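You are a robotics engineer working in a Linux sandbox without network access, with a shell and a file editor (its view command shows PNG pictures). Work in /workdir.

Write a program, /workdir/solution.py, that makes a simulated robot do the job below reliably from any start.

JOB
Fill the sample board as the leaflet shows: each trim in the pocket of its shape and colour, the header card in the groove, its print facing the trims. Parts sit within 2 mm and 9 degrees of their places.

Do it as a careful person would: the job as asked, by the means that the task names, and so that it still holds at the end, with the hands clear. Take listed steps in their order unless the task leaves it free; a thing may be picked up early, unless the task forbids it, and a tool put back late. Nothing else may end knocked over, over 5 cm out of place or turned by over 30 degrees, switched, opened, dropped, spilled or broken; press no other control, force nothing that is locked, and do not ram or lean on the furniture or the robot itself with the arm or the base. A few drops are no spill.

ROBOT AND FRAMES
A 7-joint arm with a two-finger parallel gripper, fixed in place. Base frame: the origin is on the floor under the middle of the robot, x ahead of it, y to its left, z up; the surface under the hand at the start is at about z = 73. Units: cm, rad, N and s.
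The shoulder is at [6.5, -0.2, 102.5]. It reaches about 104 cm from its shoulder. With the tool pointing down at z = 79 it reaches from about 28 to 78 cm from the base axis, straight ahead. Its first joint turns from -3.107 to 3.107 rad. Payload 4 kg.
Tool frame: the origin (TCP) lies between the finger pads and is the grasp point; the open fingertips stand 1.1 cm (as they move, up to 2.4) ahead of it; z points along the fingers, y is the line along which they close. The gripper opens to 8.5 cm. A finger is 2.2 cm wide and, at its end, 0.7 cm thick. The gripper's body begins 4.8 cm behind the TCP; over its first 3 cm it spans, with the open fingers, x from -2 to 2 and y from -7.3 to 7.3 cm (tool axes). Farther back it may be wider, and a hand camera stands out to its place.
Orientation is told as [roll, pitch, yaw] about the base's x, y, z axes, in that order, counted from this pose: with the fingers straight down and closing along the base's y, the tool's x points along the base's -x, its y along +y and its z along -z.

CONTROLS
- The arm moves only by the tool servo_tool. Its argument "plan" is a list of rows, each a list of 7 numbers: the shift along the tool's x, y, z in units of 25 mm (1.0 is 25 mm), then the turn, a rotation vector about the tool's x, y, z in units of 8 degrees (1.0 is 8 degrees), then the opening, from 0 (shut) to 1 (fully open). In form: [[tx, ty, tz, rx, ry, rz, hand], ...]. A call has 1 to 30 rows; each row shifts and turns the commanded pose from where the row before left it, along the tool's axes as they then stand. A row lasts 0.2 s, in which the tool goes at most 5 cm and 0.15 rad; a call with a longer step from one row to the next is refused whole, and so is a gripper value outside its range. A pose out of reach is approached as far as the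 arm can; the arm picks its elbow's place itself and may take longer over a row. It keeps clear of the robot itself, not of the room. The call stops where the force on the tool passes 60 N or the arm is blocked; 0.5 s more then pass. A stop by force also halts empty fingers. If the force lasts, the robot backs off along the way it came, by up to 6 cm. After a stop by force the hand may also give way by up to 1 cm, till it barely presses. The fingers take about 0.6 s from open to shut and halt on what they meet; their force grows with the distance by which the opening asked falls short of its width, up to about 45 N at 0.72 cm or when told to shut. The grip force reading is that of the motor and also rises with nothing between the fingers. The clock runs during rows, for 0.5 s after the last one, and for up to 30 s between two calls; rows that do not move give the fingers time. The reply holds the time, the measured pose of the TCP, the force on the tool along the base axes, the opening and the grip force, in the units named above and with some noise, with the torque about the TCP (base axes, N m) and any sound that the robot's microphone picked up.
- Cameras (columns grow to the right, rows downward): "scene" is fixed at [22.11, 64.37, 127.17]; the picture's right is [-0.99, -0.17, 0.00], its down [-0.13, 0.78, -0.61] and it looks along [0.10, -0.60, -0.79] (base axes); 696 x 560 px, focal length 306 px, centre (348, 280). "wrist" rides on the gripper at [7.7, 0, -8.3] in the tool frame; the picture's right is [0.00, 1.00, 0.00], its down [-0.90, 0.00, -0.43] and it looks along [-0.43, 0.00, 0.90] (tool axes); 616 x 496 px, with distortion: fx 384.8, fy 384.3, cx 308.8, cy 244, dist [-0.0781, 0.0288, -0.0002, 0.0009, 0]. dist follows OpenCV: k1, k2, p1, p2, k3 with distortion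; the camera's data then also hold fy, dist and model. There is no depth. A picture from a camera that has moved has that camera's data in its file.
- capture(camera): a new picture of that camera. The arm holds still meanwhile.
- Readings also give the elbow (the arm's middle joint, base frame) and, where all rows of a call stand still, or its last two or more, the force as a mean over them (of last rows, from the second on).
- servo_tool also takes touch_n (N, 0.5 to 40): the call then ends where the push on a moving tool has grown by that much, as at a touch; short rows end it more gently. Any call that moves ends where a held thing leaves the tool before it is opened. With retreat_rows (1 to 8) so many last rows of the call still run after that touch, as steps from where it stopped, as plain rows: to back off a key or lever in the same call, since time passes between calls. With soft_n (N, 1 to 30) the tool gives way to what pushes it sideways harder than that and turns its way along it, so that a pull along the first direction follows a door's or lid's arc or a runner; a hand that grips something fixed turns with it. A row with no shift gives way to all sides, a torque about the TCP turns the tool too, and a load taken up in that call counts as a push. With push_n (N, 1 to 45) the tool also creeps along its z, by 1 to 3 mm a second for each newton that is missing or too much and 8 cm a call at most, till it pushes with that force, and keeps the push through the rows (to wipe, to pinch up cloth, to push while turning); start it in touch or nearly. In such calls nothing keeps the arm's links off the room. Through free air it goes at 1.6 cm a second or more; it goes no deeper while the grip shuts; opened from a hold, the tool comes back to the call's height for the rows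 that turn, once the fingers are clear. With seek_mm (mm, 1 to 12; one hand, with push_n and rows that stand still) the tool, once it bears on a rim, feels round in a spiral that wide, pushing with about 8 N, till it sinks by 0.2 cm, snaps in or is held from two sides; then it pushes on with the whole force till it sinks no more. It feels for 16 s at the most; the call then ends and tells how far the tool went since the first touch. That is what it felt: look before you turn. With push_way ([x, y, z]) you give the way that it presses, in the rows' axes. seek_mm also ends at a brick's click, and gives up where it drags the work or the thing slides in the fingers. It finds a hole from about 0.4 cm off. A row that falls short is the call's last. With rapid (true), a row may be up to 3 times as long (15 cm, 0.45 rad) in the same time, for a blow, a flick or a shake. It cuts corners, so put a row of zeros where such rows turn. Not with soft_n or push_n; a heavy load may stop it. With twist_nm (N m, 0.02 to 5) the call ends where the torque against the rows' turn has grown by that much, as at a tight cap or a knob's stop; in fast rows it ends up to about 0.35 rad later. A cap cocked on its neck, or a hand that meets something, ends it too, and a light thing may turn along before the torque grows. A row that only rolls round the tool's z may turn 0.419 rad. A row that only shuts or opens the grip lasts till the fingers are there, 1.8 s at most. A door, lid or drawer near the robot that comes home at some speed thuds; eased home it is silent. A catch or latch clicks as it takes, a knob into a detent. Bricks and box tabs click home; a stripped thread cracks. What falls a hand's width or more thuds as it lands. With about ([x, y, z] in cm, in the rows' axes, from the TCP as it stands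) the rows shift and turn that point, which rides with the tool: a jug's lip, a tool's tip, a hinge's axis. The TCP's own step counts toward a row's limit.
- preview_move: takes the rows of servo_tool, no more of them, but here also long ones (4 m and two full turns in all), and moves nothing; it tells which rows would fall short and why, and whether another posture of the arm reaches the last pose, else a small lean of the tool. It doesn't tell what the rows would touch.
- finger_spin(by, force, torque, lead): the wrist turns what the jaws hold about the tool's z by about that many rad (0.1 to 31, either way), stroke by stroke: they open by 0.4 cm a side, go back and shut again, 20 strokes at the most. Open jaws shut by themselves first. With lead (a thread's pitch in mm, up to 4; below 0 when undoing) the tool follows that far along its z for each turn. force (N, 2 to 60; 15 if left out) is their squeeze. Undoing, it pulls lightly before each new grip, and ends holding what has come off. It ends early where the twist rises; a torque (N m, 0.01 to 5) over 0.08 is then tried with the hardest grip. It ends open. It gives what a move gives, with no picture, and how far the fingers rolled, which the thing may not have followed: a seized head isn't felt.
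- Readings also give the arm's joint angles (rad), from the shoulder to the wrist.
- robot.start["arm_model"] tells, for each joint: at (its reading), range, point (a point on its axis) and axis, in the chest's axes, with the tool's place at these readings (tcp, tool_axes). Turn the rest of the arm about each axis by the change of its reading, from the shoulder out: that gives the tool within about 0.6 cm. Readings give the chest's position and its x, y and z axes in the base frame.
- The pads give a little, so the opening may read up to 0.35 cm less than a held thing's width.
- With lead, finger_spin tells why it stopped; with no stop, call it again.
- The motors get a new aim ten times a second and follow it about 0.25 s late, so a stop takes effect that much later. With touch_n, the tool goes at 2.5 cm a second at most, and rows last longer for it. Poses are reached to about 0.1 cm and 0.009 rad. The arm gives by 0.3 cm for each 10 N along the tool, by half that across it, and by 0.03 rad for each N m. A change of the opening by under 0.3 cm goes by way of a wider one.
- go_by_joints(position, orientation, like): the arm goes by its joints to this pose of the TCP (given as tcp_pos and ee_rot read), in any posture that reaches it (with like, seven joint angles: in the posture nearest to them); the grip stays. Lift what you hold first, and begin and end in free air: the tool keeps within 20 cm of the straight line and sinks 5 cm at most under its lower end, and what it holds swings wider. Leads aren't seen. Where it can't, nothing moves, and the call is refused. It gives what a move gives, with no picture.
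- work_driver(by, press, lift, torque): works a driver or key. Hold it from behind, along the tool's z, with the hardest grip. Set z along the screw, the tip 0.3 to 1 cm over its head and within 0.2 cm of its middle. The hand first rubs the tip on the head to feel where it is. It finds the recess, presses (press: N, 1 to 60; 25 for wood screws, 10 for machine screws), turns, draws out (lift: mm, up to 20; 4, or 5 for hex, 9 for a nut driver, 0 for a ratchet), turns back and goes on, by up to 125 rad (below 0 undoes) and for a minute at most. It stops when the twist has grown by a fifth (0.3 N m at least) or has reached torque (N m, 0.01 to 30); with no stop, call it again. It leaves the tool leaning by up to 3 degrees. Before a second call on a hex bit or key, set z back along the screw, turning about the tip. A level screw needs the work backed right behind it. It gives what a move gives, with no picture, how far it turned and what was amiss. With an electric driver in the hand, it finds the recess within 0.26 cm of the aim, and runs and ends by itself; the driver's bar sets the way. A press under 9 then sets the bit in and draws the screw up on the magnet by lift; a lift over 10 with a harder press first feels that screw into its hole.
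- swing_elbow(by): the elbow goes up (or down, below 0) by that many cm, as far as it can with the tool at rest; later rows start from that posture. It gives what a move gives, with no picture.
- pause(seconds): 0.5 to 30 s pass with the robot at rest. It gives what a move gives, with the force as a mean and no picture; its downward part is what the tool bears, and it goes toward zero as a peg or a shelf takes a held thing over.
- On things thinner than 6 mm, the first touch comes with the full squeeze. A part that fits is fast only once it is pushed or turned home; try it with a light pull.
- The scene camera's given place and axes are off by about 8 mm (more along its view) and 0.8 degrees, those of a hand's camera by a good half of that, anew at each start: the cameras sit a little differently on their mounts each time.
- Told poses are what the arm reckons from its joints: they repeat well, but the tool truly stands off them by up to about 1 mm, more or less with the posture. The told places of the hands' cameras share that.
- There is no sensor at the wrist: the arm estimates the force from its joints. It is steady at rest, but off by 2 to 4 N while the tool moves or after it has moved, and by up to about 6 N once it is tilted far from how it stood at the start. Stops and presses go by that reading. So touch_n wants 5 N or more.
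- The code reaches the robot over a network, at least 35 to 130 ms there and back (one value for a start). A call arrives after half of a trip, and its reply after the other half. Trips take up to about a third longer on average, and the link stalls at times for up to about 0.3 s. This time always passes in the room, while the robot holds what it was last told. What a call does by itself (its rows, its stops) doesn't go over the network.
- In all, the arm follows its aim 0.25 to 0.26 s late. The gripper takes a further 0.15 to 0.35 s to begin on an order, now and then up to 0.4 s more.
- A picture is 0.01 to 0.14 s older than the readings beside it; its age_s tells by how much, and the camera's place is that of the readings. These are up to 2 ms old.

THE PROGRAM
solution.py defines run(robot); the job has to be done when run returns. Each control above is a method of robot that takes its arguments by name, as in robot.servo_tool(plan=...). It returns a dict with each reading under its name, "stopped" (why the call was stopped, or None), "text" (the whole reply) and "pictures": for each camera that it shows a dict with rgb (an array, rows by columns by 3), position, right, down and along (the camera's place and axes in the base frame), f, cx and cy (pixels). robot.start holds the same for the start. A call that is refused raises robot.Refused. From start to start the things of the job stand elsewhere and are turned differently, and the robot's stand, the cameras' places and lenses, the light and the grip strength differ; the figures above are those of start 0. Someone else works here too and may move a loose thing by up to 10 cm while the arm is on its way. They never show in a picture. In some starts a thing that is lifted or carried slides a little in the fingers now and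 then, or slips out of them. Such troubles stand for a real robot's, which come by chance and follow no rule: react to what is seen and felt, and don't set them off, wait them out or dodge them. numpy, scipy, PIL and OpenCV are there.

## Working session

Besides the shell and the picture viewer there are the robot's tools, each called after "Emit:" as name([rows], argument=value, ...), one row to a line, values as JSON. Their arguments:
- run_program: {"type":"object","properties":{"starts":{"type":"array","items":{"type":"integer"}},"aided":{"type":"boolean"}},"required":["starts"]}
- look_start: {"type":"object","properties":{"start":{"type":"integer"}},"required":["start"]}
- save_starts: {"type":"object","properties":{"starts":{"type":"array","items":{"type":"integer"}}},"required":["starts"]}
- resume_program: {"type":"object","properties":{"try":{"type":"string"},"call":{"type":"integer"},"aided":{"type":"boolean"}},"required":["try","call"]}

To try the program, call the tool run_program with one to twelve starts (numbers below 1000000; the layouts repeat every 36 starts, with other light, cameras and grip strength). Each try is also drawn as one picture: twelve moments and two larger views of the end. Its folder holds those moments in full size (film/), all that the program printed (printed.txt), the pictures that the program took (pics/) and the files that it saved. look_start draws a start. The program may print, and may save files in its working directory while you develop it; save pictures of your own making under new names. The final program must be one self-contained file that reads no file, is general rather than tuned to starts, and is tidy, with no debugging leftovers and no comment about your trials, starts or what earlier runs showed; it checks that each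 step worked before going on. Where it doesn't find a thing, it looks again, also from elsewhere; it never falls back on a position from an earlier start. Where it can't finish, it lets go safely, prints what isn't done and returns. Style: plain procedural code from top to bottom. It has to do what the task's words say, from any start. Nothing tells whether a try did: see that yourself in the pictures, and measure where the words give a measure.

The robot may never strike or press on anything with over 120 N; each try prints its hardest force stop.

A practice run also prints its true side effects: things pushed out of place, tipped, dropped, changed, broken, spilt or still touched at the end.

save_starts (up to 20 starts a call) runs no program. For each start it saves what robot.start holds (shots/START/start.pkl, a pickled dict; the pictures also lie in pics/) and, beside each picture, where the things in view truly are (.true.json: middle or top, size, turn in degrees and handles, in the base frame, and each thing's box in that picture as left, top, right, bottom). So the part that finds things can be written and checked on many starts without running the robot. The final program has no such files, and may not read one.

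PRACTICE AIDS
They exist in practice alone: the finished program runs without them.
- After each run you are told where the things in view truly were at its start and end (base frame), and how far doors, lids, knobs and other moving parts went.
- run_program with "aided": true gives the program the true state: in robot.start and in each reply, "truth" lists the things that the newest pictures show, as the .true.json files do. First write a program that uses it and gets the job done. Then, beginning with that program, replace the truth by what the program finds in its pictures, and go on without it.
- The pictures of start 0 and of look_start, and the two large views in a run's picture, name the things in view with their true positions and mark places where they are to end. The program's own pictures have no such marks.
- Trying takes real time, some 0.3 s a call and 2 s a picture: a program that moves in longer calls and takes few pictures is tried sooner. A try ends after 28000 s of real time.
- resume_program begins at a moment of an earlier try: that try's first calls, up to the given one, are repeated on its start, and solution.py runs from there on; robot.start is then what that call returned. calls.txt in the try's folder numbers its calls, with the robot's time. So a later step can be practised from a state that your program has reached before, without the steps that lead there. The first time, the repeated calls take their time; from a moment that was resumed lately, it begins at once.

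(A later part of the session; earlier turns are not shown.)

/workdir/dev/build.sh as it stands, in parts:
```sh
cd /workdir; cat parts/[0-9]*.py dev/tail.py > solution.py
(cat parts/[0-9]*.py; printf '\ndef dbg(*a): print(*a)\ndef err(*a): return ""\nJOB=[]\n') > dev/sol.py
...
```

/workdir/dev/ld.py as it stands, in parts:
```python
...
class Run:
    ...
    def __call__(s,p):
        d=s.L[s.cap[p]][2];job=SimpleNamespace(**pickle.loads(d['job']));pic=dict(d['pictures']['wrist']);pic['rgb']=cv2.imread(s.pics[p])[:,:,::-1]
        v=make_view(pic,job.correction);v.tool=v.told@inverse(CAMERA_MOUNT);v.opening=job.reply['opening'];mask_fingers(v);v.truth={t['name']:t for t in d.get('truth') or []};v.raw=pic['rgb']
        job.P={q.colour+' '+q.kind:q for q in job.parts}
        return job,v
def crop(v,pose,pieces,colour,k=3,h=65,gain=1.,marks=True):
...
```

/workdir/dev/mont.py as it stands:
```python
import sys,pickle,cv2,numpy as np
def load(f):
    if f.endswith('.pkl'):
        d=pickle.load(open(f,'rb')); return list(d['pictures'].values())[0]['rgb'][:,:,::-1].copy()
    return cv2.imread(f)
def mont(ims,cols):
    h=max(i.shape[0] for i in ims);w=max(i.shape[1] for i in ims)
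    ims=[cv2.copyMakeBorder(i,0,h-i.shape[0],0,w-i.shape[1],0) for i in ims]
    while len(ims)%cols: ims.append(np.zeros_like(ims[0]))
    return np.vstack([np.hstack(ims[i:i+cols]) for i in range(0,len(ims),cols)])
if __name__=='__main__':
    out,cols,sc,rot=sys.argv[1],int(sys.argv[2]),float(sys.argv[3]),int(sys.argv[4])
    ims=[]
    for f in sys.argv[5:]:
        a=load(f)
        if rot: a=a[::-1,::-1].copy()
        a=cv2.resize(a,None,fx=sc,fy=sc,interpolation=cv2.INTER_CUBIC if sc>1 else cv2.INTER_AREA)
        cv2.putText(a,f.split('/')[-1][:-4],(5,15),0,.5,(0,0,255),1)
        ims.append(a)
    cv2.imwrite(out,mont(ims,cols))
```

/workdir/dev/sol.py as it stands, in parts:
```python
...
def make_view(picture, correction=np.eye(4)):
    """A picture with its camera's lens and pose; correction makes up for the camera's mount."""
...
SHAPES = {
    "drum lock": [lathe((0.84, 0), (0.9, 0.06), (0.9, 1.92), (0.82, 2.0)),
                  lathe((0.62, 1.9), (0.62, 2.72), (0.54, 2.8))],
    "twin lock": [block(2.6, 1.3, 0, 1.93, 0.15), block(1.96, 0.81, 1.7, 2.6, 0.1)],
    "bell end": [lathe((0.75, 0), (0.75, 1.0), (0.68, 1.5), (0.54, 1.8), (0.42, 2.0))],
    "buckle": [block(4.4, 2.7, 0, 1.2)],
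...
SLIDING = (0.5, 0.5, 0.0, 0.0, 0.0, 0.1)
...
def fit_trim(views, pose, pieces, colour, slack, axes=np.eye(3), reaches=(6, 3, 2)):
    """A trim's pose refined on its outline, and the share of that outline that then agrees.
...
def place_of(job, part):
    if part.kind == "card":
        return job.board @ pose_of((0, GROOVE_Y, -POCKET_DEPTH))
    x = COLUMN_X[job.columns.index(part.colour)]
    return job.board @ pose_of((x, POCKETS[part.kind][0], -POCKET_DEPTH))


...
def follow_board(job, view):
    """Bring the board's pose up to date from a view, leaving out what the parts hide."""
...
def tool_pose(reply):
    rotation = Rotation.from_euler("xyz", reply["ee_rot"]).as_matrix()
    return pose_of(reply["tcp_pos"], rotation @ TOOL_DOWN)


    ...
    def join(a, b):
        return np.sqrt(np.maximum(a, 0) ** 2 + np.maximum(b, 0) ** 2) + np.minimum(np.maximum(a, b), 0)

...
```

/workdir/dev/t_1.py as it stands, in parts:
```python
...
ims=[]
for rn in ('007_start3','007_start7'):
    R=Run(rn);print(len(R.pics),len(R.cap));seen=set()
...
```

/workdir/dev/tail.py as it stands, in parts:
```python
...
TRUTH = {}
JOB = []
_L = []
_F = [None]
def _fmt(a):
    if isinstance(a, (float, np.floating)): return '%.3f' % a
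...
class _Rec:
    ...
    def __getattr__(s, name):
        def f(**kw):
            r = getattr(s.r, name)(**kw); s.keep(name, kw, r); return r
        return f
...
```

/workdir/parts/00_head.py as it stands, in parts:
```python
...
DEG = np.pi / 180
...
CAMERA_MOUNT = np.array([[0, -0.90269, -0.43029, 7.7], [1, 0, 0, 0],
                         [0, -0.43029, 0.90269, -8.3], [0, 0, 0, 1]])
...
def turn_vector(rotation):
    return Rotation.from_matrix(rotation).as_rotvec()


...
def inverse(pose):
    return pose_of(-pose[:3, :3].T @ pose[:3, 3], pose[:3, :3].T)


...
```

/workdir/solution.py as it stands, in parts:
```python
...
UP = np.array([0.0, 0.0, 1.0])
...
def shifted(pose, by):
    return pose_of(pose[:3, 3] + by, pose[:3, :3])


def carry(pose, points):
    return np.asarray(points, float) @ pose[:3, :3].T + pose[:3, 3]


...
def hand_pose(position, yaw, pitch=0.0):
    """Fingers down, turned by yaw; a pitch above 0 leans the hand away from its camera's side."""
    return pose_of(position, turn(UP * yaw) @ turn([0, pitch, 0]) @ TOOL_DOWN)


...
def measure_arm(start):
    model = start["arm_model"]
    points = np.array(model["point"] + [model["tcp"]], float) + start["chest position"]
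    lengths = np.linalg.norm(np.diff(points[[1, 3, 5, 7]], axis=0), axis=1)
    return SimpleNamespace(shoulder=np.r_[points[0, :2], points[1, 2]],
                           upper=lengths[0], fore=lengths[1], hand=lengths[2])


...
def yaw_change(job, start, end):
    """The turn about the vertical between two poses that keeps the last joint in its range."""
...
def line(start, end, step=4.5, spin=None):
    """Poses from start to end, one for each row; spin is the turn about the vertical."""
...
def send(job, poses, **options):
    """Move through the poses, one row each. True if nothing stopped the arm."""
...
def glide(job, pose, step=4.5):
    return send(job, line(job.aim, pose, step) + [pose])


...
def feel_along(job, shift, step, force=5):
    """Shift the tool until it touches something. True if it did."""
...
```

```bash
cd /workdir/dev; cat > t_2.py <<'E'
from ld import *
import re,collections
R=Run('007_start3');C=collections.Counter()
for l in R.lines:
    if 'STOP None' in l:
        c=int(l.split()[0][1:]);C[re.sub(r'[-\d.]+','#',R.L[c][2]['text'].split('time')[0])[:300]+str([k for k in R.L[c][1] if k!='plan'])]+=1
        if sum(C.values())<4: print(l[:160]); last=c
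print(C);print(R.L[last][2]['text'])
O=[]
for p in range(1,600):
    d=R.L[R.cap[p]][2];job=pickle.loads(d['job']);pic=dict(d['pictures']['wrist']);pic['rgb']=np.zeros((4,4,3));v=make_view(pic);t=v.told@inverse(CAMERA_MOUNT);T=tool_pose(job['reply'])
    O.append(np.r_[t[:3,3]-T[:3,3],turn_vector(t[:3,:3]@T[:3,:3].T)/DEG])
    if p<26: print(p,job['tool'][:3,3]-job['aim'][:3,3],turn_vector(job['tool'][:3,:3]@job['aim'][:3,:3].T)/DEG,O[-1])
np.set_printoptions(precision=3);print(np.mean(O,0),np.std(O,0))
E
python t_2.py
```

```text
c125 p53 STOP None 0.507 0.008 [0.0, 0.1, 1.2] 3.070 [0.244, 0.806, -0.138, 1.632, 0.15, 0.709, 0.056]
c292 p124 STOP None 1.481 0.015 [-5.5, -4.5, 31.8] 1.790 [0.232, 0.689, -0.216, 1.888, 0.428, 0.461, -0.503]
c293 p124 STOP None 1.349 0.015 [1.3, 0.2, 0.7] 1.790 [-0.281, 0.452, -0.264, 1.834, 0.161, 0.885, -0.159]
Counter({'[]': 26, "['touch_n']": 1})
time: 518.9
tcp_pos: [47.12, -3.94, 89.37]
ee_rot: [0.011, -0.009, 3.044]
contact_force: [1.3, 0.2, 0.7]
mean force: [1.1, -0.3, 0.75]
torque: [-0.27, 0.22, -0.11]
opening: 1.79
finger_force: 22.9
joint angles: [-0.281, 0.452, -0.264, 1.834, 0.161, 0.885, -0.159]
elbow: [23.29, -5.59, 140.39]
joints allow a turn about the tool's z of: [4.189, -4.189]
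chest position: [-0.01, -0.0, 102.47]
chest axes: [[1.0, 0.0, 0.0], [0.0, 1.0, 0.0], [0.0, 0.0, 1.0]]
1 [-0.01  0.04  0.04] [ 0.11  0.01 -0.26] [ 0.01  0.09 -0.13 -0.02 -0.    0.05]
2 [-0.02  0.05 -0.02] [ 0.07 -0.09 -0.08] [ 0.01  0.14 -0.13 -0.01  0.04  0.  ]
3 [ 0.03  0.09 -0.03] [0.18 0.29 0.05] [-0.03  0.13 -0.11 -0.01 -0.03 -0.04]
4 [0.04 0.07 0.01] [ 0.1  -0.12  0.18] [-0.02  0.12 -0.11 -0.01  0.03 -0.06]
5 [-0.01  0.05 -0.03] [ 0.05 -0.1  -0.08] [ 0.04  0.15 -0.13 -0.05  0.04  0.02]
6 [0.02 0.05 0.02] [ 0.09 -0.09  0.02] [ 0.01  0.15 -0.13 -0.01  0.1  -0.04]
7 [0.05 0.04 0.01] [ 0.02 -0.14  0.01] [-0.    0.14 -0.14 -0.01  0.04  0.05]
8 [0.01 0.04 0.01] [-0.1  -0.04  0.01] [-0.01  0.13 -0.12  0.05  0.05  0.  ]
9 [ 0.01  0.06 -0.  ] [0.18 0.1  0.12] [-0.01  0.12 -0.14 -0.02  0.02 -0.02]
10 [ 0.01  0.13 -0.01] [-0.06  0.18 -0.05] [-0.01  0.11 -0.13 -0.05  0.07  0.03]
11 [ 0.    0.07 -0.01] [ 0.15 -0.11  0.24] [ 0.03  0.12 -0.11 -0.03  0.03 -0.03]
12 [ 0.03  0.11 -0.08] [ 0.1  -0.02  0.01] [-0.02  0.11 -0.12 -0.03  0.05 -0.01]
13 [ 0.03  0.14 -0.11] [-0.04  0.24  0.31] [ 0.02  0.15 -0.13 -0.01  0.02  0.  ]
14 [-0.03  0.03 -0.01] [ 0.25 -0.12  0.28] [ 0.02  0.14 -0.13 -0.01  0.08 -0.05]
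15 [-0.03  0.05 -0.04] [-0.08  0.14 -0.33] [-0.02  0.15 -0.15  0.03  0.01  0.02]
16 [ 0.03  0.05 -0.01] [ 0.03  0.11 -0.33] [-0.01  0.13 -0.16 -0.08  0.01  0.04]
17 [0.04 0.05 0.  ] [0.   0.   0.18] [-0.02  0.14 -0.14 -0.06  0.1   0.04]
18 [ 0.04  0.08 -0.03] [-0.1  -0.05 -0.14] [-0.02  0.14 -0.11 -0.01  0.06 -0.01]
19 [ 0.03  0.02 -0.04] [0.01 0.13 0.28] [ 0.    0.16 -0.14  0.03  0.07 -0.03]
20 [ 0.06  0.1  -0.05] [-0.03  0.11 -0.11] [ 0.    0.11 -0.11 -0.02  0.04  0.05]
21 [ 0.03  0.13 -0.05] [ 0.13 -0.1   0.19] [ 0.02  0.13 -0.1  -0.04  0.07 -0.02]
22 [ 0.04  0.15 -0.06] [-0.14  0.16 -0.16] [-0.01  0.14 -0.13  0.01  0.05 -0.01]
23 [ 0.04  0.08 -0.04] [-0.14  0.16 -0.16] [ 0.01  0.14 -0.11  0.    0.02  0.01]
24 [ 0.05  0.08 -0.03] [-0.14  0.16 -0.1 ] [ 0.01  0.15 -0.11  0.    0.02 -0.04]
25 [ 0.04  0.06 -0.06] [ 0.12 -0.19  0.08] [ 0.01  0.15 -0.14 -0.02  0.07 -0.05]
[-0.003  0.13  -0.121 -0.014  0.049  0.006] [0.015 0.017 0.017 0.033 0.035 0.037]
```

```bash
cd /workdir; python - <<'E'
p='dev/tail.py';s=open(p).read()
s=s.replace("            r = getattr(s.r, name)(**kw)","            if len(_L) > BUDGET or _tm.time() - _T0 > 1500: raise RuntimeError('budget')\n            r = getattr(s.r, name)(**kw)").replace("JOB = []\n","JOB = []\nBUDGET = 560\n_T0 = _tm.time()\n")
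open(p,'w').write(s)
E
cat > dev/exp1.py <<'E'
def run(robot):
    st=robot.start;T=tool_pose(st)
    job=SimpleNamespace(robot=robot,reply=st,tool=T,aim=T,opening=2,arm=measure_arm(st),offset=np.zeros(3))
    rng=np.random.default_rng(1)
    def e(G): return ((carry(job.tool,(0,0,3))-carry(G,(0,0,3)))[:2]*100).round().astype(int)
    for k in range(12):
        G=hand_pose((rng.uniform(38,55),rng.uniform(-20,45),92),np.pi+rng.uniform(-1.5,1.5))
        H=shifted(G,3*UP);send(job,line(job.aim,H,spin=yaw_change(job,job.aim,H))+[H]);glide(job,G,2);o=[e(G)]
        if k<4:
            send(job,[G]*8);o+=['wait',e(G)]
        else:
            for i in range(3):
                G=shifted(G,-UP*(.15 if k<8 else 0));d=carry(G,(0,0,3))-carry(job.tool,(0,0,3))
                glide(job,shifted(job.aim,d),.1);o+=['fix',e(G)]
        for i in range(2):
            feel_along(job,-.35*UP,.1);o+=['down',e(G)]
        print(*o,job.tool[:3,3]-job.aim[:3,3],turn_vector(job.tool[:3,:3]@job.aim[:3,:3].T)/DEG)
E
cat parts/[0-8]*.py dev/exp1.py dev/tail.py > solution.py
```

```text
(no output)
```

Emit:
run_program(starts=[3], aided=true)

```text
start 3: the program ran to its end; ended at 118 s after 77 calls; force stops 0; side effects: none; picture: runs/008_start3/film.png
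truly, at the start (base frame, cm): red buckle middle [32.0, -11.8, 73.6], turned -78.0 degrees; yellow buckle middle [30.0, 4.7, 73.6], turned 7.0 degrees; green buckle middle [37.5, 29.3, 73.6], turned -100.0 degrees; blue buckle middle [47.6, -30.2, 74.0], turned 152.0 degrees; red bell end middle [65.7, -28.8, 74.0], turned 54.0 degrees; yellow bell end middle [44.4, 18.4, 74.4], turned -23.0 degrees; green bell end middle [66.2, 22.8, 74.0], turned -177.0 degrees; blue bell end middle [33.5, -31.3, 74.0], turned 51.0 degrees; red twin lock middle [28.1, 13.8, 74.3], turned -2.0 degrees; yellow twin lock middle [65.4, 26.6, 74.3], turned 31.0 degrees; green twin lock middle [52.6, 25.2, 74.3], turned 177.0 degrees; blue twin lock middle [29.4, -26.2, 74.3], turned -179.0 degrees; red drum lock middle [40.9, -22.3, 74.8], turned 76.0 degrees; yellow drum lock middle [31.3, 20.0, 74.4], turned -72.0 degrees; green drum lock middle [29.8, -5.2, 74.4], turned -148.0 degrees; blue drum lock middle [38.1, -27.2, 74.8], turned 64.0 degrees
truly, at the end (base frame, cm): red buckle middle [32.0, -11.8, 73.6], turned -78.0 degrees; yellow buckle middle [30.0, 4.7, 73.6], turned 7.0 degrees; green buckle middle [37.5, 29.3, 73.6], turned -100.0 degrees; blue buckle middle [47.6, -30.2, 74.0], turned 152.0 degrees; red bell end middle [65.7, -28.8, 74.0], turned 54.0 degrees; yellow bell end middle [44.4, 18.4, 74.4], turned -23.0 degrees; green bell end middle [66.2, 22.8, 74.0], turned -177.0 degrees; blue bell end middle [33.5, -31.3, 74.0], turned 51.0 degrees; red twin lock middle [28.1, 13.8, 74.3], turned -2.0 degrees; yellow twin lock middle [65.4, 26.6, 74.3], turned 31.0 degrees; green twin lock middle [52.6, 25.2, 74.3], turned 177.0 degrees; blue twin lock middle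 [29.4, -26.2, 74.3], turned -179.0 degrees; red drum lock middle [40.9, -22.3, 74.8], turned 76.0 degrees; yellow drum lock middle [31.3, 20.0, 74.4], turned -72.0 degrees; green drum lock middle [29.8, -5.2, 74.4], turned -148.0 degrees; blue drum lock middle [38.1, -27.2, 74.8], turned 64.0 degrees
[-2  3] wait [-2  3] down [2 6] down [-4  4] [-0.041  0.03   0.12 ] [0.256 0.01  0.053]
[1 5] wait [2 5] down [5 2] down [4 5] [0.053 0.051 0.04 ] [-0.072  0.194 -0.147]
[-3  5] wait [-2  5] down [0 6] down [5 6] [0.049 0.052 0.02 ] [ 0.13  -0.096 -0.125]
[-4  8] wait [-4  7] down [-4  0] down [-6  6] [-0.059  0.062 -0.   ] [-0.057 -0.007  0.353]
[2 4] fix [-4 -2] fix [-2 -2] fix [3 2] down [3 4] down [1 4] [-0.03   0.048 -0.02 ] [ 0.031 -0.159 -0.067]
[2 9] fix [-4 -1] fix [ 5 -3] fix [-3  2] down [-2  1] down [4 4] [ 0.091  0.064 -0.08 ] [0.159 0.132 0.061]
[ 3 13] fix [7 0] fix [-7 -4] fix [ 6 -2] down [3 0] down [ 6 -2] [ 0.084  0.055 -0.01 ] [ 0.157 -0.167  0.086]
[3 3] fix [5 5] fix [-2 -4] fix [5 5] down [ 2 -2] down [ 0 -3] [ 0.057  0.001 -0.07 ] [ 0.128  0.099 -0.035]
[8 4] fix [ 4 -1] fix [-7  3] fix [ 3 -2] down [ 4 -2] down [ 0 -4] [ 0.068  0.029 -0.08 ] [ 0.093  0.185 -0.063]
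[7 5] fix [ 7 -5] fix [-4  2] fix [-5  2] down [-2  1] down [0 1] [ 0.108  0.005 -0.16 ] [ 0.17  -0.028 -0.068]
[12  2] fix [-6 -1] fix [ 5 -2] fix [ 5 -2] down [-4  4] down [1 3] [ 0.092  0.025 -0.17 ] [ 0.062 -0.16   0.179]
[10  3] fix [-5 -2] fix [-5 -2] fix [9 3] down [9 2] down [9 3] [ 0.101  0.013 -0.19 ] [ 0.108  0.145 -0.017]
real 32 cpu 1
```

```bash
cd /workdir/dev; cat > t_3.py <<'E'
from ld import *
import sol
ims=[]
for rn in ('007_start3','007_start7'):
    R=Run(rn);seen=set();Y=[]
    for i,l in enumerate(R.lines):
        w=l.split()
        if 'PLAN' in l: name=' '.join(w[3:6]) if w[4]!='buckle' else ' '.join(w[3:5])
        if ' closed ' in l and ('buckle' in name) and ' see ' in R.lines[i+1]:
            job,v=R(int(w[1][1:]));p=job.P[name];P,q=fit_trim([v],p.pose,SHAPES[p.kind],p.colour,SLIDING)
            if q>.7: Y.append(round((inverse(v.tool)@P)[1,3],2))
        if 'seat?' in l and 'sunk' in R.lines[i-2] and 'card' not in l and name not in seen:
            seen.add(name);job,v=R(int(w[1][1:]));p=job.P[name];sol.dbg=lambda *a:None;follow_board(job,v);print(l)
            ims.append(crop(v,place_of(job,p),[np.maximum(x,(-99,-99,.33)) for x in SHAPES[p.kind]],p.colour,k=2,h=78))
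    print(np.array(Y))
cv2.imwrite('/workdir/v/a.png',mont(ims[:20],5))
E
python t_3.py; grep -h " see " ../runs/007*/dbg.txt | wc -l; for r in 3 7; do grep -A1 -h PLAN ../runs/007_start$r/dbg.txt | awk '/PLAN/{n=$4" "$5} / see /{s[n]=s[n]" "substr($4,1,4); c[n]++} END{for(k in s) print k, c[k], substr(s[k],1,40)}' | sort | tr '\n' ';'; done
```

```text
c935 p393 seat? blue drum lock 1 0.675 [-0.077 -0.105 -0.063] 1.978
c970 p406 seat? red twin lock 1 0.928 [ 0.06   0.021 -0.05 ] 2.045
c988 p413 seat? yellow twin lock 1 0.927 [ 0.051  0.033 -0.038] 1.491
c1089 p457 seat? green twin lock 1 0.547 [ 0.073 -0.323 -0.077] 0.689
c1313 p546 seat? blue twin lock 1 0.262 [ 0.068 -0.08  -0.073] 1.450
c2356 p997 seat? red buckle 1 0.891 [-0.038  0.081 -0.019] 2.121
c2369 p1002 seat? yellow buckle 1 0.982 [-0.033 -0.003 -0.079] 0.953
c2382 p1007 seat? green buckle 1 0.988 [ 0.04  -0.027 -0.209] 4.213
c2770 p1163 seat? blue buckle 1 0.615 [-0.062 -0.066  0.004] 5.713
c4008 p1685 seat? yellow bell end 1 0.333 [ 0.116 -0.406  0.058] 0.476
[0.01 0.01 0.03 0.04]
c893 p385 seat? red twin lock 1 0.973 [-0.026  0.013 -0.05 ] 0.540
c906 p390 seat? yellow twin lock 1 0.964 [-0.006  0.018 -0.046] 0.369
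c951 p409 seat? green twin lock 1 0.289 [-0.182 -0.202  0.053] 0.495
c1151 p493 seat? blue twin lock 1 1.000 [-0.032 -0.001  0.015] 1.005
c1854 p802 seat? red buckle 1 0.994 [-0.023 -0.032 -0.063] 0.191
c1867 p807 seat? yellow buckle 1 0.944 [0.064 0.013 0.033] 0.453
c1880 p812 seat? green buckle 1 0.977 [-0.044  0.029 -0.029] 0.316
c1893 p817 seat? blue buckle 1 0.955 [-0.007 -0.047 -0.015] 0.479
[-0.01 -0.02 -0.01 -0.02 -0.02]
1969
blue bell 41  0.70 0.69 0.72 0.73 0.71 0.71 0.69 0.69;blue buckle 1  0.96;blue drum 8  1.00 1.00 1.00 0.98 1.00 1.00 1.00 1.00;blue twin 31  0.99 0.98 0.98 0.99 0.96 0.97 0.97 0.96;green bell 42  0.52 0.54 0.36 0.42 0.56 0.39 0.37 0.36;green buckle 17  0.61 0.71 0.69 0.70 0.89 0.91 0.72 0.72;green drum 40  0.82 0.79 0.79 0.76 0.77 0.82 0.80 0.80;green twin 29  0.57 0.37 0.41 0.43 0.40 0.96 1.00 1.00;red bell 42  0.80 0.65 0.90 0.66 0.73 0.70 0.71 0.72;red buckle 2  0.98 0.98;red drum 42  0.74 0.76 0.77 0.80 0.78 0.86 0.98 1.00;yellow bell 42  1.00 0.98 0.97 0.95 0.95 1.00 1.00 0.98;yellow buckle 1  0.98;yellow drum 42  0.97 0.98 0.95 0.98 0.82 0.84 0.82 0.83;yellow twin 1  0.99;blue bell 42  0.62 0.58 0.52 0.68 0.69 0.58 0.47 0.68;blue buckle 1  0.97;blue drum 42  0.97 1.00 1.00 1.00 0.98 1.00 0.97 1.00;blue twin 4  1.00 0.94 0.94 0.95;green bell 41  0.58 0.42 0.61 0.53 0.54 0.56 0.52 0.49;green buckle 15  0.97 0.70 0.87 0.96 0.96 0.95 0.96 0.98;green drum 41  0.86 0.83 0.84 0.87 0.79 0.81 0.86 0.78;green twin 42  1.00 1.00 1.00 0.98 0.95 1.00 1.00 0.89;red bell 42  0.76 0.81 0.90 0.79 0.84 0.75 0.77 0.81;red buckle 1  0.95;red drum 41  0.94 0.97 0.97 0.97 0.94 0.95 0.96 0.94;yellow bell 39  0.91 0.90 0.90 0.90 0.94 0.84 0.86 0.86;yellow buckle 27  0.89 0.68 0.82 0.81 0.76 0.72 0.68 0.72;yellow drum 42  0.97 0.94 1.00 1.00 0.98 1.00 1.00 1.00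;yellow twin 1  1.00;
```

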